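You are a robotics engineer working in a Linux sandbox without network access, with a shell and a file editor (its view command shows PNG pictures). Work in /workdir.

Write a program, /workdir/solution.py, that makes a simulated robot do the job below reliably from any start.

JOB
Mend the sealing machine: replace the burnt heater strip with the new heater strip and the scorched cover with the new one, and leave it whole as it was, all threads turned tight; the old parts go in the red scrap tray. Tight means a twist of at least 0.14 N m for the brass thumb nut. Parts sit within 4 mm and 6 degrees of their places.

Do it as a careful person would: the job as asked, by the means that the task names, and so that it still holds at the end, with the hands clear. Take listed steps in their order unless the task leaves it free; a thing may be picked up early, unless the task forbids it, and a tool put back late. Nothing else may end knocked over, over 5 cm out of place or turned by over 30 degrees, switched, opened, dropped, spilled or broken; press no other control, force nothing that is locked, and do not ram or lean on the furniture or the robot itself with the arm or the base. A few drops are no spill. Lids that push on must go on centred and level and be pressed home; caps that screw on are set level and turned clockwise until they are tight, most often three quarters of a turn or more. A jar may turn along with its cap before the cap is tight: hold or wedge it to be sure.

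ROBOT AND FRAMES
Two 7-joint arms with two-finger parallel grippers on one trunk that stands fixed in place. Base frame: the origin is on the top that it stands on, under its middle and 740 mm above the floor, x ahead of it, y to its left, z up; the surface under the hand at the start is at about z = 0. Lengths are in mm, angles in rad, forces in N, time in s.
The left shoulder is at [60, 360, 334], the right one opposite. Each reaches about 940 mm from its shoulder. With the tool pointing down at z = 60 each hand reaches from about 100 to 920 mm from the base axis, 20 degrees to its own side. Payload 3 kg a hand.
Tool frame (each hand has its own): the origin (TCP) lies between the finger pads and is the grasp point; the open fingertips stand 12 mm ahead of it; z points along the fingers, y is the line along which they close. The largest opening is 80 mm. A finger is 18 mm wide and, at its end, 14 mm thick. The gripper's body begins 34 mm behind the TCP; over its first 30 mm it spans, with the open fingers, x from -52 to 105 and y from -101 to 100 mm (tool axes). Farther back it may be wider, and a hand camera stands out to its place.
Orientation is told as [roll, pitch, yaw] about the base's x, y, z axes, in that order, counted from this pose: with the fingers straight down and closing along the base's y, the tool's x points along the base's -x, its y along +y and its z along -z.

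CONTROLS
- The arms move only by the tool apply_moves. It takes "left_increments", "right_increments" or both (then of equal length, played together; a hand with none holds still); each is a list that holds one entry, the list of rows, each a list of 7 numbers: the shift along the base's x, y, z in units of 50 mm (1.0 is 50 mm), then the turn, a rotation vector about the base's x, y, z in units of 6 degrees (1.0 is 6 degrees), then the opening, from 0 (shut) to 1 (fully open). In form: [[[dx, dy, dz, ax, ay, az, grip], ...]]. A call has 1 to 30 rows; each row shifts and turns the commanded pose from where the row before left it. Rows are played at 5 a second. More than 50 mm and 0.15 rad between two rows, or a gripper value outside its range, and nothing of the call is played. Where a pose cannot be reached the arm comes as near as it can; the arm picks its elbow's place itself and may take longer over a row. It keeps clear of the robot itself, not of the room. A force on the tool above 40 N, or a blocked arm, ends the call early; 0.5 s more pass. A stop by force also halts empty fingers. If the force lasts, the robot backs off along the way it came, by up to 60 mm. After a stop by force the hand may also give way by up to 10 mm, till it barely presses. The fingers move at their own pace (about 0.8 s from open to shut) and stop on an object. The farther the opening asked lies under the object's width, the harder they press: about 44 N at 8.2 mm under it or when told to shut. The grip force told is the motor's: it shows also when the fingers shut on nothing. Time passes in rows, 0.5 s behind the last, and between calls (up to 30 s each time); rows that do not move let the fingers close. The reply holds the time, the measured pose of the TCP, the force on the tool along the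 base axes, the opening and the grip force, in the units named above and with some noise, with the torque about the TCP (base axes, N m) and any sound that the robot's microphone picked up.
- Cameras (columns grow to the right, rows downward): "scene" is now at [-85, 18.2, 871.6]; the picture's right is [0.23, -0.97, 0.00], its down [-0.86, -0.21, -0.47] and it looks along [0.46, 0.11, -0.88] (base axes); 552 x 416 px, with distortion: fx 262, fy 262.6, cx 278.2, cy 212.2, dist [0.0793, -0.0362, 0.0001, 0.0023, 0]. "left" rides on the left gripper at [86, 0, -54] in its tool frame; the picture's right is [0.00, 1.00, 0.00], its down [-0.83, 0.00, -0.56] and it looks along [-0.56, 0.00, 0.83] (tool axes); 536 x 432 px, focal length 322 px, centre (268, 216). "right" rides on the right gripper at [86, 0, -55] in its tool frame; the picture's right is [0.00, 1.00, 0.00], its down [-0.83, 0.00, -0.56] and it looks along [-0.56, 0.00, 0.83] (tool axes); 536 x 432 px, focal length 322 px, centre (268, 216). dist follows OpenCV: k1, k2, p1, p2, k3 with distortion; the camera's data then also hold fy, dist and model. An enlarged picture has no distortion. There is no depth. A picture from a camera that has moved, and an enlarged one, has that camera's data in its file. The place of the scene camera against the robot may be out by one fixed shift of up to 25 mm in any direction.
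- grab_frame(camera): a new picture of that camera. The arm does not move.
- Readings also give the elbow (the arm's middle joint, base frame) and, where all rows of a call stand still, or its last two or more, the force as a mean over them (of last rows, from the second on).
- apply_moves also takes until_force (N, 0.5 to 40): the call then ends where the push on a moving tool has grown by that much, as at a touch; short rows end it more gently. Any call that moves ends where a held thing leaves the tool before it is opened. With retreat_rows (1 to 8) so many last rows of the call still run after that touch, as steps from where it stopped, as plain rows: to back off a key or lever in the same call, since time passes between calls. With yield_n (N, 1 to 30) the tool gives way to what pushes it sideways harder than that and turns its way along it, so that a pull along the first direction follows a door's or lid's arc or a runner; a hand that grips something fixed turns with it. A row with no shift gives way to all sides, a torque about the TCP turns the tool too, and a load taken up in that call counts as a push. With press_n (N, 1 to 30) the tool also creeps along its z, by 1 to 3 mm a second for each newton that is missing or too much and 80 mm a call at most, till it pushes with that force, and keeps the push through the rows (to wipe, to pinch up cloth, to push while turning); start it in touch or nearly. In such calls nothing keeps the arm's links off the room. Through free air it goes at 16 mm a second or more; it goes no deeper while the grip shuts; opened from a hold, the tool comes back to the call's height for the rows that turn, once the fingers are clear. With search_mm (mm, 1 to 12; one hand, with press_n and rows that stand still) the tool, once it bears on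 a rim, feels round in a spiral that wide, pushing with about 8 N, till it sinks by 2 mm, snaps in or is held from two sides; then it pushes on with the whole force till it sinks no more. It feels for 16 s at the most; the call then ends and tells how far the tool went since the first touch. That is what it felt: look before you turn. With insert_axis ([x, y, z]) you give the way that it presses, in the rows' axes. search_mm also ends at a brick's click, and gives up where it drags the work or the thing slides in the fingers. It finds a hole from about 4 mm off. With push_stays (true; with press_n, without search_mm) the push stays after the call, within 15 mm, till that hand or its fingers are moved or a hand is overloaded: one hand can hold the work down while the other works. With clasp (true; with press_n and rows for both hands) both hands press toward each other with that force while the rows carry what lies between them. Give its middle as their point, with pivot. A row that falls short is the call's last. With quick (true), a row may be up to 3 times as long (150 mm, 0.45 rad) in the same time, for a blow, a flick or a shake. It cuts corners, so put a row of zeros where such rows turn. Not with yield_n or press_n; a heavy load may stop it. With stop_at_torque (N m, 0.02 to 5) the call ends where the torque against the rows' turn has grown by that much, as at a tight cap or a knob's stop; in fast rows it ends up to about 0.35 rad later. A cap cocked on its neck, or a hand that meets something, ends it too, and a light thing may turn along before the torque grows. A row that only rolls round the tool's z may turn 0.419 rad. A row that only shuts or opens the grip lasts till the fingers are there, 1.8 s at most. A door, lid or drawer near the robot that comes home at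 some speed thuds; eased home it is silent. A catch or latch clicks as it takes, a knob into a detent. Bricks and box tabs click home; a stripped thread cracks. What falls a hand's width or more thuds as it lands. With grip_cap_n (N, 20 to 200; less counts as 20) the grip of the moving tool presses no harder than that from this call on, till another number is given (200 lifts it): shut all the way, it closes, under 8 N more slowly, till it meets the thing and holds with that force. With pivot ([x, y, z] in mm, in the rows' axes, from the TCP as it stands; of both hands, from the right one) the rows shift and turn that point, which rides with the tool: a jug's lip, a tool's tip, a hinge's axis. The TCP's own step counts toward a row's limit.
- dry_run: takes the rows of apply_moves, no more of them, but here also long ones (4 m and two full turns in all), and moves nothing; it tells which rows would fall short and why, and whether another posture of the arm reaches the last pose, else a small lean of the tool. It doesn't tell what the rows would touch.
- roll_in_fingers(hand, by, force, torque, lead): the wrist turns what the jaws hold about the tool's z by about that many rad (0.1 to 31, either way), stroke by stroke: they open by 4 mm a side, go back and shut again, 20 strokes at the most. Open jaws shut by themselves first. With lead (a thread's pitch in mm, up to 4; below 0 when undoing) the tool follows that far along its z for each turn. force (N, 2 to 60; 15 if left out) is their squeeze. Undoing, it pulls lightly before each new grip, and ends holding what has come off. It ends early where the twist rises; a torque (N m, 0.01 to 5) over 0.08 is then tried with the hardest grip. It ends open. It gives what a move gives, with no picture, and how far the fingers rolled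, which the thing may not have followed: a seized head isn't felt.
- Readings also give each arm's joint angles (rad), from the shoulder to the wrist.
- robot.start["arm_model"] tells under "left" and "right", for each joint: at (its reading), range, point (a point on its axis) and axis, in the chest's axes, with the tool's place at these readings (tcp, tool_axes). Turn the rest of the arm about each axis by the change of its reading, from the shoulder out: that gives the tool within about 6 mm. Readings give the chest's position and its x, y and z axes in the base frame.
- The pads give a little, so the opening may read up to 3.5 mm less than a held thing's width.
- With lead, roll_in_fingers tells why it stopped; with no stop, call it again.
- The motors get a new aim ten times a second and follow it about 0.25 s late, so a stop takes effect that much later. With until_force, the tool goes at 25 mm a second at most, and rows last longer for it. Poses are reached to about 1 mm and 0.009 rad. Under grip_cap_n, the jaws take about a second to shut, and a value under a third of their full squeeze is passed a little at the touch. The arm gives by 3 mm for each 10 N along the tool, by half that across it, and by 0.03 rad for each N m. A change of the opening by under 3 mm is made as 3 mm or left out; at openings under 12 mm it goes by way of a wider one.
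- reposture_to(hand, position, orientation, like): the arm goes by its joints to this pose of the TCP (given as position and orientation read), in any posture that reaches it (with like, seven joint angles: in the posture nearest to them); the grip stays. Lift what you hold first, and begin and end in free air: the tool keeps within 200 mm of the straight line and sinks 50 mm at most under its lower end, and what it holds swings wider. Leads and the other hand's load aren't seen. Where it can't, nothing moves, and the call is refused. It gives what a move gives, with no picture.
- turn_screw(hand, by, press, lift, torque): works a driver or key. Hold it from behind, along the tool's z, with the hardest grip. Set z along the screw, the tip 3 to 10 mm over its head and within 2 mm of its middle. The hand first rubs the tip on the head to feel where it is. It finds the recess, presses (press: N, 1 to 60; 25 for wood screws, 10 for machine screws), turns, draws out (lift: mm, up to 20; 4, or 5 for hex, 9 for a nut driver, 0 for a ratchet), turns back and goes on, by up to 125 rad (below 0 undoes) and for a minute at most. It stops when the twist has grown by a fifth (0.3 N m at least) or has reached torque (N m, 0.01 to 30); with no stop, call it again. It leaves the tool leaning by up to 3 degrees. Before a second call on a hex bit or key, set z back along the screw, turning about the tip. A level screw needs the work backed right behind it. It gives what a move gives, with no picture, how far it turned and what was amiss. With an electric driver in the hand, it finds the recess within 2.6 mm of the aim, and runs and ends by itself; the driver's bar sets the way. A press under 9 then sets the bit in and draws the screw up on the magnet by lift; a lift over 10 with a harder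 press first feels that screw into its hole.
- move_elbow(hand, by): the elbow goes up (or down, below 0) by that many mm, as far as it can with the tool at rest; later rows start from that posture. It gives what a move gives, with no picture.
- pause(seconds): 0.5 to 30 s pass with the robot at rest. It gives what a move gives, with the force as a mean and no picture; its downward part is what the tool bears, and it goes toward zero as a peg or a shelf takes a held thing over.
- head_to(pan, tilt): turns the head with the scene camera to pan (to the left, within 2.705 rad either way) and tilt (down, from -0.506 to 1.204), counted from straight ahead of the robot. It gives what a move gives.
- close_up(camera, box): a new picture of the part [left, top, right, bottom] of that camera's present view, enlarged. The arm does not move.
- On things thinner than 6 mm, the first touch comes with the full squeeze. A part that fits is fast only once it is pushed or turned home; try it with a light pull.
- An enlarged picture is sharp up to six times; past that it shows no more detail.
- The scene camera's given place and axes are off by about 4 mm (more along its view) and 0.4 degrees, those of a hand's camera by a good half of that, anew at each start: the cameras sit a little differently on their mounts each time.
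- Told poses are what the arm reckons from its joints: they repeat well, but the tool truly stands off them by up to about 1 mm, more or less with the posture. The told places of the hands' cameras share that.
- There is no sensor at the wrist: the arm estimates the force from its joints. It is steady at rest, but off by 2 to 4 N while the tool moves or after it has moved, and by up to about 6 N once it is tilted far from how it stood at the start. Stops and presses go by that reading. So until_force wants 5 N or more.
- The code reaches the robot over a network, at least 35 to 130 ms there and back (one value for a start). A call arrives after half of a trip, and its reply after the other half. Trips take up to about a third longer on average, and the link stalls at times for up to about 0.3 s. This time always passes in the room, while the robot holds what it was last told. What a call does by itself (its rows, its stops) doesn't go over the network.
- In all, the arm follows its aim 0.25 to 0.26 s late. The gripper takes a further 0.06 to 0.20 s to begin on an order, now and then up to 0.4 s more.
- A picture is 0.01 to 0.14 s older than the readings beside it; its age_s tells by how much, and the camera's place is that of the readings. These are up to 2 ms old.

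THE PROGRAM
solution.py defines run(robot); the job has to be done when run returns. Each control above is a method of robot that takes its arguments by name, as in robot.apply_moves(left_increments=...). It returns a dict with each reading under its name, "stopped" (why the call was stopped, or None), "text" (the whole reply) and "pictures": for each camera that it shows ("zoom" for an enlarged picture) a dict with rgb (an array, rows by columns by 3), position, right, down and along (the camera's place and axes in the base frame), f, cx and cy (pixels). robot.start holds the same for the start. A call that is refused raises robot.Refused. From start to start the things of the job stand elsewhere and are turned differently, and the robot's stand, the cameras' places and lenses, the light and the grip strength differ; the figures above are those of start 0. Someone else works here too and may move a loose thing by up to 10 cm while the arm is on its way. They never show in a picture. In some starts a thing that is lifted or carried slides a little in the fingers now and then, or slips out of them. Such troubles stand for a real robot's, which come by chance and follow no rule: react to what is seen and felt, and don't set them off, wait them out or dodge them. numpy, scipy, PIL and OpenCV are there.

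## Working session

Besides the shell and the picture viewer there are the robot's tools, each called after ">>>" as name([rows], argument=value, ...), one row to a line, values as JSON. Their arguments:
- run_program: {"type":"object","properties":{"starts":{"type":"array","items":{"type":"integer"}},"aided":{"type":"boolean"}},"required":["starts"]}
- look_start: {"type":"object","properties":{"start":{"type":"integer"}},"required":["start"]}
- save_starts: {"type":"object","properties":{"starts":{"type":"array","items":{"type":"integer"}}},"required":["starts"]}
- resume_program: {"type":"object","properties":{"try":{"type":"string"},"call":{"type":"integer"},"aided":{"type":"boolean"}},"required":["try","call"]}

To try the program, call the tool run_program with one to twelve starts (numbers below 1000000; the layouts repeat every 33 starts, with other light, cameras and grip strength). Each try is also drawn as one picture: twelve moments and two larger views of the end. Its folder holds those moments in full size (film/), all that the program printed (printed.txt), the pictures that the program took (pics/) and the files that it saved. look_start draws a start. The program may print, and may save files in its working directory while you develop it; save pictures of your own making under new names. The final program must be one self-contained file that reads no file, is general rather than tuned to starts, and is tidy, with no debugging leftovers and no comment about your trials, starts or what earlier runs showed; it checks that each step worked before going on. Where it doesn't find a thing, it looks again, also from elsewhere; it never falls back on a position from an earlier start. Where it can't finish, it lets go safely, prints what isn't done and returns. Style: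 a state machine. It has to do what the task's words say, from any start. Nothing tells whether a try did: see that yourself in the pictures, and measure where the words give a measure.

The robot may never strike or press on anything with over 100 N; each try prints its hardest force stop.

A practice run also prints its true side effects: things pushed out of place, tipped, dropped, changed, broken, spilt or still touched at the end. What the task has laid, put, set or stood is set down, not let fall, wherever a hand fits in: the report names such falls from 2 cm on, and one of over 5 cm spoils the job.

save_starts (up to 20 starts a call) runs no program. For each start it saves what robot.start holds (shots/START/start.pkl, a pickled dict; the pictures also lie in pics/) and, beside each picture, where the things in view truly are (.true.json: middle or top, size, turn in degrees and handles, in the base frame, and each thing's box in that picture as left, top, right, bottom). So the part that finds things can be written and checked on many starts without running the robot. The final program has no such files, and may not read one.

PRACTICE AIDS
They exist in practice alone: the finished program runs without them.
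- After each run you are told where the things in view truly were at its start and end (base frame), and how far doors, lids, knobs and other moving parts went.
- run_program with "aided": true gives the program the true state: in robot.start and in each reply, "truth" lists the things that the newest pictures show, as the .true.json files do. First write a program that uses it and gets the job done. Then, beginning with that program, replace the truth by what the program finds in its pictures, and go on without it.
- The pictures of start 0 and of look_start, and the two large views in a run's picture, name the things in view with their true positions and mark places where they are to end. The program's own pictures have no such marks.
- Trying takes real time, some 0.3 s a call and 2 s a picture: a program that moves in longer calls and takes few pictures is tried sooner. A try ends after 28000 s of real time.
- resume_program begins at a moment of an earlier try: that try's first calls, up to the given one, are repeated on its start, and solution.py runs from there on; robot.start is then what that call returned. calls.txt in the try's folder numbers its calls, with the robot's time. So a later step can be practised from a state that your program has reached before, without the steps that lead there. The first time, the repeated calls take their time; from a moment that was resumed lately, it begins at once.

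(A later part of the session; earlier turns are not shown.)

```bash
cd /workdir; cat src/d_hand.py src/e_room.py
```

```text
# ------------------------------------------------------------------------------------------------------------ a hand

FULL_OPENING, EMPTY = 80.0, 2.0
ROWS_A_CALL = 30


class Setback(Exception):
    """Something went otherwise than planned; the step may be tried again."""


class Lost(Setback):
    """A thing is not where it should be, and has to be looked for near that pose."""

    def __init__(self, part, near, how):
        super().__init__(f"the {part.name} {how}")
        self.part, self.near = part, near


class Hand:
    """An arm with its gripper and its camera.

    aim and opening are what it was last told. load is the part that it holds, and held is that part's pose in the
    tool's frame.
    """

    def __init__(self, robot, side, readings):
        self.robot, self.side, self.readings = robot, side, readings
        self.sign = 1 if side == "left" else -1
        self.shoulder = np.array([60.0, 360.0 * self.sign, 334.0])
        self.aim, self.opening = self.pose, min(self.read("width"), FULL_OPENING)
        self.mount = self.white = self.load = self.held = None
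        self.heard = ""

    def read(self, name):
        return self.readings[f"{self.side}_{name}"]

    @property
    def pose(self):
        turn = Rotation.from_euler("xyz", self.read("orientation")).as_matrix()
        return rigid(turn @ FINGERS_DOWN, self.read("position"))

    def call(self, control, **arguments):
        reply = getattr(self.robot, control)(**arguments)
        self.readings.update(reply)
        self.heard += str(reply.get("heard", ""))
        return reply

    def bearing(self, pose):
        """The direction from the shoulder to a pose, in degrees."""
        return np.degrees(np.arctan2(*(pose[:3, 3] - self.shoulder)[1::-1]))

    def wrist_yaw(self, pose):
        """The tool's yaw, counted the way round that the wrist can turn."""
        middle = self.bearing(pose) - 45 * self.sign
        return middle + wrap(np.degrees(np.arctan2(-pose[1, 0] - pose[0, 1], pose[1, 1] - pose[0, 0])) - middle)

    def between(self, start, end, shares):
        """Poses at these shares of the straight way from start to end."""
        yaw, turn = self.wrist_yaw(start), self.wrist_yaw(end) - self.wrist_yaw(start)
        first, last = flat(yaw=-yaw) @ rigid(start[:3, :3]), flat(yaw=-yaw - turn) @ rigid(end[:3, :3])
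        tip, shift = np.degrees(turn_between(first, last)), end[:3, 3] - start[:3, 3]
        return [flat(*(start[:3, 3] + s * shift), yaw + s * turn) @ nudge([0, 0, 0, *(s * tip)]) @ first
                for s in shares]

    def swing(self, start, end):
        """The degrees that the tool turns from start to end."""
        return max(abs(self.wrist_yaw(end) - self.wrist_yaw(start)),
                   np.degrees(np.linalg.norm(turn_between(start, end))))

    def trace(self, corners, pace, turn=7.0):
        """Poses along a way through the corners, at most pace (mm) and turn (degrees) apart."""
        poses = []
        for start, end in zip(corners, corners[1:]):
            count = int(max(np.linalg.norm((end - start)[:3, 3]) / pace, self.swing(start, end) / turn) - 1e-6) + 1
            poses += self.between(start, end, np.arange(1, count + 1) / count)
        return poses

    def increments(self, steps):
        before = [self.aim] + [pose for pose, _ in steps]
        rows = [[*(pose - last)[:3, 3] / 50, *np.degrees(turn_between(last, pose)) / 6, opening / FULL_OPENING]
                for last, (pose, opening) in zip(before, steps)]
        return {f"{self.side}_increments": [np.array(rows).tolist()]}

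    def reaches(self, poses):
        """How many of the poses the arm would reach, one after the other."""
        report = self.robot.dry_run(**self.increments([(pose, self.opening) for pose in poses]))["text"]
        short = re.search(r"row (\d+)", report)
        return int(short.group(1)) - 1 if short else len(poses)

    def play(self, steps, **options):
        """Go through the steps, each a pose and an opening. Tells whether it was stopped on the way."""
        for first in range(0, len(steps), ROWS_A_CALL):
            batch = steps[first:first + ROWS_A_CALL]
            reply = self.call("apply_moves", **self.increments(batch), **options)
            halted = bool(reply["stopped"]) or any("out of reach" in key for key in reply)
            self.aim, self.opening = batch[-1]
            if halted or np.linalg.norm((self.pose - self.aim)[:3, 3]) > 5:
                self.aim = self.pose
            if self.load and (self.read("width") < EMPTY or "left the tool" in str(reply["stopped"])):
                part, self.load = self.load, None
                raise Lost(part, self.pose @ self.held, "has left the fingers")
            if halted:
                return True
        return False

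    def follow(self, poses, opening=None, **options):
        return self.play([(pose, self.opening if opening is None else opening) for pose in poses], **options)

    def move(self, *corners, pace=40.0, **options):
        """Go straight from corner to corner, and wait a row at each so that it is not cut."""
        return self.follow(self.trace([self.aim, *(pose for pose in corners for _ in range(2))], pace), **options)

    def feel(self, rise, pace=0.7, force=6.0):
        """Go slowly up or down. Tells whether that much force came up before the end."""
        return self.move(raised(self.aim, rise), pace=pace, until_force=force)

    def creep(self, goal, slow=4.0, force=8.0):
        """Go toward a goal till that much force comes up, over the last stretch at a slow pace."""
        way = (goal - self.aim)[:3, 3]
        near = flat(*-unit(way) * min(slow, np.linalg.norm(way))) @ goal
        self.follow(self.trace([self.aim, near], 2.5) + self.trace([near, goal, goal], 0.7), until_force=force)

    def release(self, rise):
        """Ease off after a press, and lift the hand away."""
        self.follow([self.aim] * 6, press_n=2)
        self.move(raised(self.aim, rise), pace=10)
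        self.aim = self.pose

    def grip(self, opening):
        self.follow([self.aim] * 2, opening)

    def take_up(self, part, pose):
        """Note that the fingers have shut on a part at that pose, which centres and squares it between them."""
        middle = flat(*part.bulk.corners.mean(0))
        lying = inv(self.pose) @ pose @ middle
        pitch = np.degrees(np.arctan2(lying[0, 2], lying[2, 2]))
        self.load, self.held = part, flat(lying[0, 3], 0, lying[2, 3]) @ pitched(pitch) @ inv(middle)

    def grip_nothing(self, opening):
        self.load = None
        self.grip(opening)

    def rolled(self, degrees, opening):
        """Steps that roll the tool about its own axis, clockwise as seen from behind it."""
        count = int(abs(degrees) / 23) + 1
        return [(self.aim @ flat(yaw=degrees * (i + 1) / count), opening) for i in range(count)]

    def twist(self):
        """The torque about the upright, as the mean of a few readings."""
        return np.mean([self.call("pause", seconds=0.5)[f"{self.side}_torque"][2] for _ in range(3)])

    def settle(self, goal, points, tolerance=0.35, tries=6):
        """Come down onto the goal, aiming off against the joints' play till the points (tool frame) are there."""
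        aim = goal
        for _ in range(tries):
            if self.move(raised(aim, 3), aim):
                raise Setback(f"the {self.side} hand was stopped on its way")
            if np.linalg.norm((moved(goal, points) - moved(self.pose, points))[:, :2], axis=1).max() < tolerance:
                return
            turn = Rotation.from_rotvec(0.75 * turn_between(self.pose, goal)).as_matrix()
            aim = rigid(turn @ aim[:3, :3], aim[:3, 3] + 0.75 * (goal - self.pose)[:3, 3])

    def take_posture(self, pose, joints):
        """Take the tool to a pose through free air, with the arm near these joint angles."""
        orientation = Rotation.from_matrix(pose[:3, :3] @ FINGERS_DOWN).as_euler("xyz")
        self.call("reposture_to", hand=self.side, position=pose[:3, 3].tolist(),
                  orientation=orientation.tolist(), like=list(joints))
        self.aim = self.pose

    def raise_elbow(self):
        """The elbow sinks sideways with every sweep of the arm, which costs the wrist some of its range."""
        if abs(self.read("joint angles")[2]) > 0.6:
            self.call("move_elbow", hand=self.side, by=120)
            self.aim = self.pose

    def calibrate(self):
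        """Find the camera's true place on the gripper from where it sees the open fingers. Tells whether it did."""
        picture = self.call("grab_frame", camera=self.side)["pictures"][self.side]
        axes = Rotation.from_matrix(np.array([picture["right"], picture["down"], picture["along"]]).T).as_matrix()
        view = View(picture, inv(self.pose) @ rigid(axes, picture["position"]))
        pads = fit([view], pad_lines(FULL_OPENING), np.eye(4), (8, 8, 8, 0, 0, 0), loose=(0, 0, 0, 0.3, 0.05, 0.3))
        if pads.support > 0.75:
            self.mount, self.white = inv(pads.pose) @ view.camera, view.white
        return self.mount is not None

    def view(self, box=None):
        """What the hand's camera sees, or the box of it enlarged."""
        if box is None:
            picture = self.call("grab_frame", camera=self.side)["pictures"][self.side]
        else:
            picture = self.call("close_up", camera=self.side, box=box)["pictures"]["zoom"]
        return View(picture, self.pose @ self.mount, [(fingers(self.read("width")), self.pose)], self.white)
# -------------------------------------------------------------------------------------------- the room and its ways

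CELL, MAP_CORNER, MAP_CELLS = 4.0, np.array([-100.0, -800.0]), (220, 400)
FAR = 35.0
# How far (mm) a load may slide down in the fingers on the way, and how far (degrees) it may tip.
MOST_SLIDE, MOST_TIP = 6.0, 8.0


def spread_out(points, poses):
    """The points at each of the poses, as an array of poses by four by points."""
    return np.array(poses, np.float32) @ np.c_[points, np.ones(len(points))].T.astype(np.float32)


def planes_of(things):
    """The planes of each solid of the things, in the base frame."""
    return [(solid.planes @ inv(pose)).astype(np.float32)
            for solids, pose in things for solid in solids if solid.planes is not None]


def gaps(points, poses, things):
    """For each pose of the points, how far they keep from the things; more than FAR counts as FAR."""
    cloud = spread_out(points, poses)
    extent = np.array(list(itertools.product(*zip(cloud.min((0, 2)), cloud.max((0, 2)))))).T
    near = [planes for planes in planes_of(things) if (planes @ extent).min(1).max() < FAR]
    return np.min([np.full(len(cloud), FAR), *((planes @ cloud).max(1).min(1) for planes in near)], axis=0)


def relief(things, margin):
    """A map of how high the things stand, each grown by the margin."""
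    x, y = (MAP_CORNER + CELL * np.indices(MAP_CELLS).reshape(2, -1).T).T.astype(np.float32)
    heights = np.zeros(len(x))
    for a, b, c, d in (planes.T[..., None] for planes in planes_of(things)):
        upper = c[:, 0] > -1e-4
        meets = (margin - d - a * x - b * y) / np.where(np.abs(c) < 1e-4, 1e-4, c)
        top = meets[upper].min(0)
        heights = np.maximum(heights, np.where(top > meets[~upper].max(0), top, 0))
    return heights.reshape(MAP_CELLS)


def elbow_slack(hand, pose):
    """How much nearer to the shoulder the wrist could come before the elbow is fully bent."""
    axis = pose[..., :3, 2]
    inward = hand.shoulder - (pose[..., :3, 3] - 207 * axis)
    aside = inward - axis * (inward * axis).sum(-1, keepdims=True)
    return np.linalg.norm(inward - 88 * unit(aside), axis=-1) - 212


class Room:
    """Where each thing was last seen or left, and how a hand gets past them."""

    def __init__(self):
        self.at = {}
        self.body = skin(HAND_BODY)
        self.leaflet = [ALL_THINGS], np.eye(4)

    def on_sealer(self, pose):
        x, y, z = (inv(self.at[SEALER]) @ pose)[:3, 3]
        return abs(x) < 150 and -85 < y < 35 and DECK - 5 < z < 90

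    def in_tray(self, part):
        if part not in self.at:
            return False
        x, y, z = np.abs(moved(inv(self.at[TRAY]) @ self.at[part], part.bulk.corners)).max(0)
        return x < 152 and y < 72 and z < 45

    def seat(self, part):
        return self.at[SEALER] @ part.seat

    def seated(self, part):
        """Whether a part lies on its seat; a nut may still stand at the top of its thread."""
        if part not in self.at or part.lie:
            return False
        local = inv(self.seat(part)) @ self.at[part]
        if part in NUTS:
            return np.linalg.norm(local[:2, 3]) < 4 and local[2, 3] < THREAD_LENGTH + 3
        ends = moved(local, [(s * part.length / 2, 0, 0) for s in SIDES])
        return abs(local[0, 3]) < 3.5 and np.abs(ends[:, 1:]).max() < 4 and local[2, 2] > 0.99

    def free_places(self, part):
        """Places on the table for a part, the best first: roomy, and neither near the arm's foot nor the wall."""
        edge = min(-TABLE_RIGHT[0], self.at[SEALER][1, 3] - TABLE_RIGHT[1])
        places = [flat(x, y, 0, yaw) for x in range(70, 551, 30) for y in range(-480, 241, 15) for yaw in (0, 90, -90)]
        others = [([other.bulk], pose) for other, pose in self.at.items() if other is not part]
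        room = gaps(skin([block(both(part.length / 2), both(48), (0, 24))], 12), places, others + self.bounds())
        room = np.minimum(room, [moved(place, part.bulk.corners)[:, 1].min() - edge for place in places])
        awkward = [(abs(place[0, 3] - 460) + abs(heading(place) - 5) + abs(place[1, 3] + 100) / 5) / 6
                   for place in places]
        return [places[i] for i in np.argsort(awkward - room) if room[i] > 5][:90]

    def rests(self, part):
        """Where a part may wait for its turn, the best first: if upright, nuts on the sealer, spares in their tray."""
        own = [self.at[SPARES_TRAY] @ SPARE_RESTS[part] @ flat(yaw=yaw) for yaw in (0, 180)] if part in SPARES else []
        if part in NUTS:
            twins = [pose for nut, pose in self.at.items() if nut in NUTS and nut is not part]
            own = [self.at[SEALER] @ rest @ flat(yaw=yaw) for rest in NUT_RESTS for yaw in (0, 90, 180, -90)]
            own = [rest for rest in own if all(distance(rest, twin) > 42 for twin in twins)]
        return ([] if part.lie else own) + self.free_places(part)

    def parked(self, part):
        """Whether a part lies out of the way: on the table or, if it is a nut, at one of the nuts' rests."""
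        rests = [self.at[SEALER] @ rest for rest in NUT_RESTS if part in NUTS]
        return part in self.at and (self.at[part][2, 3] < 1 or any(distance(rest, self.at[part]) < 8 for rest in rests))

    def note(self, part, pose):
        """Keep a thing's new pose; what lies on the sealer goes along with it."""
        if part is SEALER and SEALER in self.at:
            for rider in [other for other, place in self.at.items() if self.on_sealer(place)]:
                self.at[rider] = pose @ inv(self.at[SEALER]) @ self.at[rider]
        self.at[part] = pose

    def things(self, *without):
        """The solids of what may hide a thing or stand in the way, each with its pose."""
        known = [([TABLE], np.eye(4))] + [(part.solids, pose) for part, pose in self.at.items() if part not in without]
        return known + ([(SEALER_ARM, self.at[SEALER])] if SEALER in self.at else [])

    def bounds(self):
        """The room that a hand stays out of."""
        left = min(TABLE_LEFT[0], self.at[SEALER][1, 3] + TABLE_LEFT[1]) if SEALER in self.at else TABLE_LEFT[0]
        return [(FIXTURES, np.eye(4)), ([SIDE_WALL], flat(y=left)), self.leaflet]

    def admits(self, hand, poses):
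        """Whether the hand's body is clear of everything at these poses, and within the arm's range."""
        slack = elbow_slack(hand, np.array(poses))
        return (-12 < slack.min() and slack.max() < 520
                and gaps(self.body, poses, self.bounds() + self.things()).min() > 2)

    def ways(self, hand, goal):
        """Ways over all things to the goal, from the best on: short, easy for the arm, and low if it has a load."""
        slid = [flat(z=MOST_SLIDE) @ pitched(tip) @ hand.held for tip in both(MOST_TIP)] if hand.load else []
        load = np.concatenate([skin(fingers(hand.read("width"))), *(moved(at, skin([hand.load.bulk])) for at in slid)])
        points = np.r_[self.body, load]
        ground = np.maximum(relief(self.bounds(), -1), relief([([LOW_THINGS], np.eye(4)), *self.things()], 9))
        start, found = hand.aim, []
        shares = np.linspace(0, 1, int(max(distance(start, goal) / 24, hand.swing(start, goal) / 6.9)) + 2)
        straight = np.array(hand.between(start, goal, shares))
        sideways = unit(np.cross((0, 0, 1), (goal - start)[:3, 3]))
        for turning in ((0, 1), (0, 0.5), (0.5, 1)):
            turned = np.array(hand.between(start, goal, np.interp(shares, turning, (0, 1))))
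            for aside, where in itertools.product((0, -40, 40, -90, 90, -150, 150, -220, 220), (0.5, 0.25, 0.75)):
                poses, detour = turned.copy(), np.interp(shares, (0, where, 1), (0, aside, 0))
                poses[:, :3, 3] = straight[:, :3, 3] + np.outer(detour, sideways)
                x, y, z, _ = spread_out(points, poses).swapaxes(0, 1)
                cells = tuple(np.rint((along - corner) / CELL).astype(int).clip(0, count - 1)
                              for along, corner, count in zip((x, y), MAP_CORNER, MAP_CELLS))
                sunk = ground[cells] - z
                poses[:, 2, 3] += maximum_filter1d(sunk[:, sunk[0] < 200].max(1).clip(0), 3)
                way = [start, *poses, goal]
                length = np.linalg.norm(np.diff(np.array(way)[:, :3, 3], axis=0), axis=1).sum()
                cramped = np.maximum(10 - elbow_slack(hand, poses), 0).max() ** 2
                fall = 6 * poses[:, 2, 3].mean() if hand.load else 0
                brush = 60 * max(-gaps(load, poses, [(SHOULDERS, np.eye(4))]).min(), 0) if hand.load else 0
                if poses[:, 2, 3].max() < 460:
                    found.append((length + cramped + fall + brush + 30 * (turning != (0, 1)), way))
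        return [way for _, way in sorted(found, key=lambda entry: entry[0])]

    def route(self, hand, goal, then=()):
        """A way to the goal that the arm can follow, and go on from to the poses in then; or None."""
        ways = self.ways(hand, goal) if self.admits(hand, [goal, *then]) else []
        for way in ways[:3] + ways[3:30:4]:
            poses = [*way[1:-2:len(way) // 12 + 1], way[-2], goal, *then]
            if hand.reaches(poses) == len(poses):
                return way
        return None

    def travel(self, hand, goal, then=(), opening=None):
        """Take the hand to the goal if there is a way, and tell whether there was. An empty hand takes the opening."""
        way, opening = self.route(hand, goal, then), None if hand.load else opening
        if way and hand.follow(hand.trace([*way[:2], *way[1:-1], *way[-2:], goal], 40), opening):
            raise Setback(f"the {hand.side} hand was stopped on its way")
        return way is not None
```

```bash
cd /workdir; cat src/f_looking.py
```

```text
# ---------------------------------------------------------------------------------------------------- finding things

ASIDE = {"left": tool_at(520, 440, 420), "right": tool_at(400, -250, 350)}
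# The arms' usual joints there, and the left one's with its shoulder turned away so that the other gets at the left nut.
POSTURES = {"left": (-0.25, -0.3, 0.1, 2.17, 0.0, 1.27, -0.2), "right": (0.3, -0.5, 0.0, 2.5, 0.0, 1.1, 0.3)}
LEFT_TUCKED_AWAY = (1.0, -0.57, -0.97, 2.14, -0.47, 1.37, 0.2)
# Where the camera goes, about the place where a thing went missing; and the heights at which it is looked for.
SEARCH_ROUND = ((0, 0), (0, -90), (-80, 0), (0, 90), (80, 0), (0, -230), (0, 230), (-150, -130), (-150, 130),
                (190, -130), (190, 130))
SEARCH_HEIGHTS = (3, 19, 35, 52, 70)
Sighting = namedtuple("Sighting", "merit sure lie pose middle")


def lookouts(hand, place, away):
    """Tool poses from which the camera looks at a place from that far away, the steepest views first."""
    for lean, yaw in itertools.product((30, 10, -10), (0, hand.bearing(place))):
        tool = tool_at(yaw=yaw, lean=lean)
        yield flat(*place[:3, 3] - moved(tool @ hand.mount, (0, 0, away))) @ tool


def rested(part, pose):
    """A part's pose, laid level on one of the surfaces if it is nearly there."""
    laid = level(pose, min(SURFACES, key=lambda z: abs(z - pose[2, 3])))
    off = moved(laid, part.bulk.corners) - moved(pose, part.bulk.corners)
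    return laid if np.abs(off[:, 2]).max() < 3.5 else pose


class Looker:
    """Both hands, of which one is at work at a time, and how its camera keeps track of the things."""

    def __init__(self, robot):
        readings = dict(robot.start)
        self.left, self.right = Hand(robot, "left", readings), Hand(robot, "right", readings)
        self.hand, self.room = self.left, Room()
        self.at = self.room.at

    @property
    def idle(self):
        return self.right if self.hand is self.left else self.left

    def go_aside(self, hand, to_rest=False):
        """Take a hand aside, and its arm into the posture for work or for rest."""
        if not self.room.travel(hand, ASIDE[hand.side], opening=FULL_OPENING):
            hand.move(raised(hand.aim, max(ASIDE[hand.side][2, 3] - hand.aim[2, 3], 0)), pace=10, until_force=15)
        hand.take_posture(ASIDE[hand.side], LEFT_TUCKED_AWAY if to_rest and hand is self.left else POSTURES[hand.side])

    def use(self, hand):
        """Bring a hand to work, and the other one to rest."""
        if hand is not self.hand:
            self.go_aside(self.hand, to_rest=True)
            self.hand = hand
            self.go_aside(hand)

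    def can_go(self, goal, **options):
        return self.room.travel(self.hand, goal, **options)

    def go(self, goal, **options):
        if not self.can_go(goal, **options):
            raise Setback(f"the {self.hand.side} hand finds no way")

    def look_at(self, place, away):
        """Turn the camera on a place. Tells whether the hand got there."""
        return any(self.can_go(pose, opening=FULL_OPENING) for pose in lookouts(self.hand, place, away))

    def look(self, box=None):
        """A view from the hand; a whole one also tells anew how its load lies in the fingers."""
        hand = self.hand
        view = hand.view(box)
        if hand.load and box is None:
            self.check_hold(view)
        if hand.load:
            view.screens.append(([hand.load.bulk], hand.pose @ hand.held))
        return view

    def check_hold(self, view):
        """Find how the load lies in the fingers. It may have slid down, and tipped about the line between them."""
        hand, part = self.hand, self.hand.load
        spans = (0, 0, 2, 0, 0, 0) if part in NUTS else (3, 0, 1.5, 0, 2, 0)
        loose = (0, 0.2, 0, 0, 0, 0) if part in NUTS else (0, 0.3, 0, 0, 0, 0.5)

        def slid(sink, tip):
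            seen = fit([view], part.solids, raised(hand.pose @ pitched(tip) @ hand.held, -sink), spans, loose=loose)
            return seen._replace(support=seen.support - 0.003 * (abs(sink) + abs(tip)))

        best = slid(0, 0)
        if best.support < 0.85:
            tips = (0,) if part in NUTS else range(-12, 13, 4)
            best = max((slid(sink, tip) for sink in (-2, 0, 3, 6, 9) for tip in tips), key=lambda seen: seen.support)
        if best.support > 0.5:
            hand.held = inv(hand.pose) @ best.pose

    def judged(self, views, part, seen):
        """A fit, with no support where the colour is wrong or where the part's twin is known to lie."""
        coloured = colour_share(views, part, seen.pose, self.room.things(part)) > 0.4
        twin = any(other is not part and other.kind == part.kind and distance(place, seen.pose) < 12
                   for other, place in self.at.items())
        return seen if coloured and not twin else seen._replace(support=0.0, merit=0.0)

    def match(self, views, part, pose):
        """Fit a part that lies near a pose, as high and as tilted as that."""
        spans = (12 if part in STRIPS else 4, 4, 0, 0, 0, 0 if part.round else 2 if part.length > 30 else 10)
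        seen = fit(views, part.solids, pose, spans, self.room.things(part), loose=(0, 0, 0.7, 0, 0, 0))
        return self.judged(views, part, seen._replace(pose=pose @ level(inv(pose) @ seen.pose, 0)))

    def scan(self, view, part, guess, reach, swing):
        """Fits of a part at its likeliest places round a guess."""
        found = [self.match([view], part, pose) for pose in candidates(view, part, guess, reach, swing)]
        return [seen for seen in found if seen.spread[:2].max() < 1.5]

    def find(self, part, middle):
        """Look for a part that has not been seen yet, far round the middle of where it belongs."""
        if part not in self.at:
            best = max(self.scan(self.look(), part, middle, 180, 35), key=lambda seen: seen.merit, default=None)
            if best is None or best.support < (0.5 if part.tint else 0.65):
                raise Lost(part, middle, "is not in sight")
            self.room.note(part, best.pose)

    def spot(self, part, view=None):
        """See a part where it was left, or else near there. Returns how far it was off; 0 where it is hidden."""
        view, known = view or self.look(), self.at[part]
        stayed = best = self.match([view], part, known)
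        if np.isinf(stayed.spread[0]):
            return 0.0
        if stayed.support < 0.9:
            best = max([stayed, *self.scan(view, part, known, 130, 20)],
                       key=lambda seen: seen.merit + 0.06 * (seen is stayed))
        off = distance(best.pose, known) + abs(np.radians(heading(inv(known) @ best.pose))) * part.length / 2
        if best.support < (0.8 if off > 12 else 0.5 if part.tint else 0.65):
            raise Lost(part, known, "is not seen where it was left")
        self.room.note(part, best.pose)
        return off

    def try_lie(self, views, part, lie, middle):
        """Fit a part to several views, taking it to lie in a certain way with its middle near a pose."""
        part.assume(lie)
        centre, others = flat(*part.bulk.corners.mean(0)), self.room.things(part)
        if part in NUTS:
            stages = [(6, 6, 10, 0, 0, 0), (2, 2, 2, 0, 0, 0 if part.round else 15)]
        elif part.hold:
            stages = [(0, 8, 10, 0, 20, 4), (25, 2, 2, 0, 0, 0), (0, 5, 7, 15, 0, 0)]
        else:
            stages = [(12, 12, 0, 0, 0, 3)]
        pose = middle @ inv(centre)
        for spans in stages:
            seen = fit(views, part.solids, pose, spans, others, loose=(3, 3, 3, 6, 4, 2) if part.hold else None)
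            pose = seen.pose
        seen = self.judged(views, part, seen)
        lies_there = abs(gaps(skin(part.solids), [pose], others)[0]) < 4 and seen.spread[:3].max() < 1.5
        usual = lie == (UPSIDE_DOWN if part in NUTS else 0)
        merit = (seen.support + seen.merit) / 2 + 0.08 * usual + 0.2 * lies_there - 0.1 * abs(pose[2, 1])
        return Sighting(merit, lies_there and seen.support > 0.92 - 0.02 * len(views), lie, pose, pose @ centre)

    def recognise(self, views, part, guesses):
        """The likeliest way that a part lies: upright at one of the guesses, or otherwise at one of the best."""
        found = sorted((self.try_lie(views, part, 0, guess) for guess in guesses), key=lambda seen: -seen.merit)
        places = [seen.middle for k, seen in enumerate(found)
                  if all(np.linalg.norm((other.middle - seen.middle)[:3, 3]) > 8 for other in found[:k])][:3]
        if part in NUTS:
            others = [(UPSIDE_DOWN, np.eye(4))] + [(1, flat(yaw=yaw)) for yaw in range(0, 360, 30)]
        else:
            others = [(lie, rolled(roll)) for lie in range(4) for roll in (0, -30, 30) if part.hold][1:]
        for place, (lie, turn) in itertools.product(places, others):
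            found.append(self.try_lie(views, part, lie, place @ rolled(-roll_of(place)) @ turn))
        return max(found, key=lambda seen: seen.merit)

    def seek(self, part, near):
        """Look down round a place from one side after the other till the views agree on where a part lies."""
        views, guesses = [], []
        for shift in SEARCH_ROUND:
            place = level(flat(*shift) @ near, 30)
            if self.look_at(place, 220 + 0.6 * part.length):
                views.append(self.look())
                views[-1].screens += self.room.bounds()
                guesses += self.guesses(views, part, place)
            if len(views) > 2 and guesses:
                seen = self.recognise(views, part, guesses)
                guesses = [seen.middle]
                if seen.sure:
                    part.assume(seen.lie)
                    self.room.note(part, rested(part, seen.pose))
                    self.review(views)
                    return
        raise Setback(f"the {part.name} is nowhere to be seen")

    def review(self, views):
        """See whether the sealer and the trays have been nudged."""
        for thing in (thing for thing in (SEALER, TRAY, SPARES_TRAY) if thing in self.at):
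            seen = fit(views, thing.solids, self.at[thing], (12, 12, 0, 0, 0, 3), self.room.things(thing))
            if seen.support > 0.8 and seen.spread[:2].max() < 0.3:
                self.room.note(thing, seen.pose)

    def guesses(self, views, part, place):
        """Where the last view may show the middle of a part. In every other view, known edges are passed over."""
        part.assume(UPSIDE_DOWN if len(views) % 3 == 0 else 0)
        heights, swing = (SEARCH_HEIGHTS, 90) if part.hold else ((0,), 40)
        known = self.room.things(part) if len(views) % 2 else ()
        return [pose @ flat(*part.bulk.corners.mean(0)) for height in heights
                for pose in candidates(views[-1], part, level(place, height), 170, swing, 3, 15, known)]
```

```bash
cd /workdir; cat src/g_handling.py
```

```text
# ------------------------------------------------------------------------------------------------ taking and putting

HIGH_HOVER, LOW_HOVER = 85.0, 32.0
# Where one hand passes a part to the other.
MEETING = flat(340, 0, 400)
# The moves (x, y, z and yaw) by which a part may be dragged, the shortest first.
DRAGS = sorted(itertools.product(range(-150, 151, 25), range(-200, 201, 25), (0,), range(-80, 81, 20)),
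               key=lambda drag: np.linalg.norm(np.multiply(drag, (1, 1, 1, 1.5))))[1:]
# A part's pose and lie, and the tool's pose in the part's frame.
Grasp = namedtuple("Grasp", "pose lie tool")


def approach(grasp):
    return raised(grasp, HIGH_HOVER), backed(grasp, LOW_HOVER), grasp


def righting_tips(part):
    """How a part is tipped when it is set down, so that it falls a quarter turn nearer to upright; the surest first."""
    if part in NUTS:
        return [pitched(tip) for tip in ((), (-65, -55), (-75, -68), (65, 55))[part.lie] + (0,)]
    return [rolled(tip) for tip in ((), (-30, -24), (), (30, 24))[part.lie] + (0,)]


class Handler(Looker):
    """What both hands can do with any part. attempts counts the tries at a grasp since the last one that held."""

    attempts = 0

    def seat_for(self, hand, part):
        """A part's seat, turned so that the hand that brings it has its camera toward its own arm."""
        return self.room.seat(part) @ flat(yaw=180 if hand is self.left else 0)

    def hands_for(self, part):
        return (self.left, self.right) if part in SPARES else (self.right,)

    def turns(self, hand, part):
        """The poses and lies that are the same to a part, each with a cost: the camera is best toward the own arm."""
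        pose = self.at[part]
        if part.round:
            square = heading(self.at[SEALER]) - 90 - heading(pose)
            return [(pose @ flat(yaw=square + yaw), part.lie, abs(yaw) / 45) for yaw in range(-150, 181, 30)]
        return [(way, lie, abs(wrap(heading(way) - hand.bearing(way))) / 20)
                for way, lie in ((pose, part.lie), (pose @ flat(yaw=180), -part.lie))]

    def pinches(self, hand, part):
        """All ways to hold a part, each with a cost. Where the part leans aside, the tool need not lean with it."""
        for pose, lie, cost in self.turns(hand, part):
            along, height, best_lean, _, _, side = part.shapes[lie].hold
            leans = [lean for lean in range(best_lean - 40, 39, 8) if lean > min(best_lean, -4) - 8]
            shifts = (0,) if part in NUTS else (0, 8, -8, -20, 25, -50, 50)
            for lean, shift, share in itertools.product(leans, shifts, (0, 0.5, 1) if abs(roll_of(pose)) > 6 else (0,)):
                upright = flat(z=side / 2) @ rolled(-share * roll_of(pose)) @ flat(z=-side / 2)
                tool = upright @ tool_at(-along - shift, 0, height, 0, lean)
                yield cost + abs(lean - best_lean) / 7 + abs(shift) / 25 + share, Grasp(pose, lie, tool)

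    def grasps(self, hand, part, bound_for):
        """Ways to hold a part that leave room for the hand, here and where the part is bound for; the best first."""
        opened, shut = (skin(fingers(opening), 5) for opening in (part.hold.opening, part.hold.width + 2))
        for _, (pose, lie, tool) in sorted(self.pinches(hand, part), key=lambda pinch: pinch[0]):
            depth = part.hold.side - max(moved(tool, shut[s * shut[:, 1] > 0])[:, 2].min() for s in SIDES)
            tools = np.array([raised(tool, rise) for rise in np.arange(0, max(depth - 2, 0.1), 0.5)])
            room = np.minimum(gaps(np.r_[opened, shut], pose @ tools, self.room.things(part)),
                              gaps(opened, tools, [(part.shapes[lie].solids, np.eye(4))]))
            for free in tools[room > 1][:1] if depth > 2 else ():
                if self.room.admits(hand, [place @ free for place in (pose, *bound_for)]):
                    yield Grasp(pose, lie, free)

    def hover(self, part, skip):
        """Bring a hand over a part, passing by so many ways to hold it. Returns the tool's pose in the part's frame.

        A grasp in which the part can go straight to its seat comes first. With no grasp at all, it returns None.
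        """
        seatable = part in (FRAME, *SPARES) and not part.lie
        for to_seat, hand in itertools.product((True, False) if seatable else (False,), self.hands_for(part)):
            grasps = list(itertools.islice(self.grasps(hand, part, [self.seat_for(hand, part)] * to_seat), 14))
            for pose, lie, tool in grasps[skip:] + grasps[:skip]:
                self.use(hand)
                high, *lower = approach(pose @ tool)
                if self.can_go(high, then=lower, opening=part.hold.opening):
                    part.assume(lie)
                    self.at[part] = pose
                    hand.raise_elbow()
                    return tool
        return None

    def presses(self, hand, part, opening):
        """Tool poses with both fingertips on a part's back, one behind the other; the roomiest first."""
        pose, tips = self.at[part], skin(fingers(opening), 5)
        back = skin(part.solids, 3)
        back = back[np.abs(back[:, 0]) < 70]
        _, y, z = back[back[:, 2] > back[:, 2].max() - 1].T
        spots = [(0, 0)] if part in NUTS else [(along, across) for along in (0, 25, -25, 50, -50, 90, -90)
                                               for across in (y.max() - 4, y.min() + 4, y.max() + 3, y.min() - 3)
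                                               if abs(along) < part.length / 2 - 30]
        turns = range(0, 360, 20) if part in NUTS else (90, -90)
        presses = [backed(tool_at(*moved(pose, (*spot, z.max())), heading(pose) + turn, lean), FINGERTIP)
                   for lean, spot, turn in itertools.product((0, 10, -10, 20, -20), spots, turns)]
        room = gaps(tips, presses, self.room.things(part))
        return [presses[i] for i in np.argsort(room < 4, kind="stable")
                if room[i] > 1.5 and self.room.admits(hand, [presses[i]])][:8]

    def drags(self, hand, part):
        """Ways for a part past all things to where the hand can take it, each as the moves from where it lies."""
        pose, (along, height, lean, opening, _, _) = self.at[part], part.hold
        about, things = flat(*pose[:2, 3]), self.room.things(part) + self.room.bounds()
        outline, tips = skin([part.bulk]) + (0, 0, 4), skin(fingers(opening + 12))
        least = min(gaps(outline, [pose], things)[0], 3) - 0.5
        for drag in DRAGS:
            moves = np.array([about @ flat(*np.multiply(drag, share)) @ inv(about) for share in np.linspace(0, 1, 9)])
            if gaps(outline, moves @ pose, things).min() > least:
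                goal = moves[-1] @ level(pose, moved(pose, part.bulk.corners)[:, 2].min())
                tools = [goal @ flat(yaw=turn) @ tool_at(-along, 0, max(height, 17), 0, tip)
                         for turn in (0, 180) for tip in {0, lean}]
                if any(gaps(tips, [tool], things)[0] > 1
                       and self.room.admits(hand, [tool @ flat(y=side) for side in both(12)])
                       and self.room.route(hand, raised(tool, HIGH_HOVER), [tool]) for tool in tools):
                    yield moves

    def dislodge(self, part):
        """Drag a loose part out to where there is room for the hand, pressing lightly on its back."""
        opening = 0 if part in NUTS else 45
        for hand in () if self.room.seated(part) else self.hands_for(part)[::-1]:
            self.use(hand)
            presses = self.presses(hand, part, opening)
            for moves, press in itertools.product(itertools.islice(self.drags(hand, part), 5 * bool(presses)), presses):
                if self.can_go(raised(press, 45), then=moves @ press, opening=opening):
                    if self.spot(part) > 4:
                        return
                    hand.creep(raised(press, -6), 14, 6)
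                    if abs(hand.pose[2, 3] - press[2, 3]) > 2.5:
                        raise Lost(part, self.at[part], "is not felt where it was seen")
                    hand.follow(hand.trace([hand.aim] * 2 + [*moves @ hand.aim], 4, 2), press_n=7)
                    hand.release(45)
                    self.attempts = 0
                    raise Lost(part, moves[-1] @ self.at.pop(part), "has been dragged out")
        raise Setback(f"no hand can get at the {part.name}")

    def close_in(self, part, grasp):
        """From the hover, bring the open fingers round a part, watching that it stays. Tells whether they are."""
        hand, watched = self.hand, SEALER if part in STRIPS and self.room.seated(part) else part
        if self.spot(watched) > 12:
            return False
        hand.move(backed(self.at[part] @ grasp, LOW_HOVER))
        if self.spot(watched) > 8:
            return False
        goal = self.at[part] @ grasp
        hand.settle(backed(goal, LOW_HOVER), [(0, 0, 0), (0, 40, 0)], 0.6, 3)
        start = hand.aim
        hand.creep(backed(start, -LOW_HOVER))
        if (inv(goal) @ hand.pose)[2, 3] > -2.5 and self.spot(watched) < 3:
            return True
        hand.move(backed(start, 20))
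        return False

    def close_on(self, part):
        """Shut the fingers on a part. Tells whether they have it; one that lay on its side may read any width."""
        hand = self.hand
        hand.grip(0)
        if hand.read("width") < EMPTY or (abs(hand.read("width") - part.hold.width) > 2.2 and part.lie % 2 == 0):
            hand.grip(part.hold.opening)
            return False
        hand.take_up(part, self.at.pop(part))
        return True

    def lift(self, part, pull):
        """Get hold of a part and pull it up with no more than that force. Tells whether it came; if not it is left."""
        for _ in range(6):
            self.attempts += 1
            grasp = self.hover(part, 2 * max(self.attempts - 2, 0))
            if grasp is None:
                self.dislodge(part)
            elif self.close_in(part, grasp):
                if self.close_on(part):
                    break
                self.hand.move(backed(self.hand.aim, HIGH_HOVER))
        else:
            raise Lost(part, self.at[part], "is not caught by the fingers")
        hand, start, self.attempts = self.hand, self.hand.aim, 0
        if hand.feel(24, min(pull / 9, 1.5), pull):
            hand.move(start, pace=2.5, until_force=8)
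            self.let_go()
            return False
        hand.move(raised(hand.aim, 10))
        self.look()
        return True

    def take(self, part, pull=12.0):
        if self.hand.load is not part and not self.lift(part, pull):
            raise Setback(f"the {part.name} does not come free")

    def let_go(self, place=None):
        """Open the fingers and draw back. The load stays at the place, or else as it was held."""
        hand, part = self.hand, self.hand.load
        self.at[part] = hand.pose @ hand.held if place is None else place
        hand.grip_nothing(part.hold.opening)
        hand.move(backed(hand.aim, 20), pace=10)
        hand.move(raised(hand.aim, HIGH_HOVER - 20))

    def lower_onto(self, place, above, tolerance=0.35, slow=30.0):
        """Lower the load from that far above a place till it touches. Returns how far it then is above the place."""
        hand = self.hand
        goal, half = place @ inv(hand.held), hand.load.length / 2
        hand.settle(raised(goal, above), moved(hand.held, [(-half, 0, 0), (half, 0, 0)]), tolerance)
        hand.creep(raised(hand.aim, goal[2, 3] - hand.pose[2, 3] - 3), slow, 6)
        if hand.pose[2, 3] - goal[2, 3] > 1.5:
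            self.look()
        return (hand.pose @ hand.held - place)[2, 3]

    def landing(self, place, tip):
        """The load's pose when, tipped so, it or the opened fingers touch the floor of a place."""
        hand, load = self.hand, corners_of(self.hand.load.solids)
        pose = place @ tip @ flat(z=-load[:, 2].mean())
        points = np.r_[load, moved(inv(hand.held), corners_of(fingers(hand.load.hold.opening)))]
        return raised(pose, place[2, 3] - moved(pose, points)[:, 2].min())

    def put(self, places, tips=(np.eye(4),)):
        """Set the load down on the first of the places that the hand can get to. Returns how it was tipped."""
        hand, part = self.hand, self.hand.load
        doubt = 16 if part.lie else 5
        for tip, place in itertools.product(tips, places):
            goal = self.landing(place, tip) @ inv(hand.held)
            if self.can_go(raised(goal, 25 + doubt + part.length / 14), then=[goal]):
                break
        else:
            raise Setback(f"there is no room for the {part.name}")
        self.look()
        if self.lower_onto(self.landing(place, tip), 15 + doubt, 1.5, 4 + doubt) > doubt:
            hand.move(raised(hand.aim, 25), pace=10)
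            raise Setback(f"the {part.name} does not come to lie")
        hand.move(raised(hand.aim, 1.5))
        self.let_go(place)
        return tip

    def lay_down(self):
        """Lay the load where it can wait and be taken well, and as nearly upright as can be."""
        part = self.hand.load
        if tilt(self.put(self.room.rests(part), righting_tips(part))) > 1 or part.lie % 2:
            raise Lost(part, self.at[part], "has been tipped over")
        self.spot(part)

    def turn_over(self):
        """Pass a load that is upside down to the other hand, which takes it from the other side."""
        giver, taker, part = self.hand, self.idle, self.hand.load
        along, height, _, opening, width, _ = part.shapes[0].hold
        self.go(MEETING @ rolled(-90 * giver.sign) @ inv(giver.held))
        self.go_aside(taker)
        self.look()
        upright = giver.pose @ giver.held @ part.frame
        beside_giver = (inv(upright) @ giver.pose)[0, 3] - 42
        grasp = upright @ tool_at(min(-along, beside_giver), 0, height + 3 * (part is FRAME), 0, 30)
        if self.room.travel(taker, backed(grasp, 70), [grasp], opening):
            taker.creep(grasp)
            taker.grip(0)
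            if abs(taker.read("width") - width) < 2.2:
                part.assume(0)
                taker.take_up(part, upright)
                self.hand = taker
            self.idle.grip_nothing(FULL_OPENING)
            self.idle.move(backed(self.idle.aim, 70), pace=10)
        self.go_aside(self.idle, to_rest=True)
        self.look()
```

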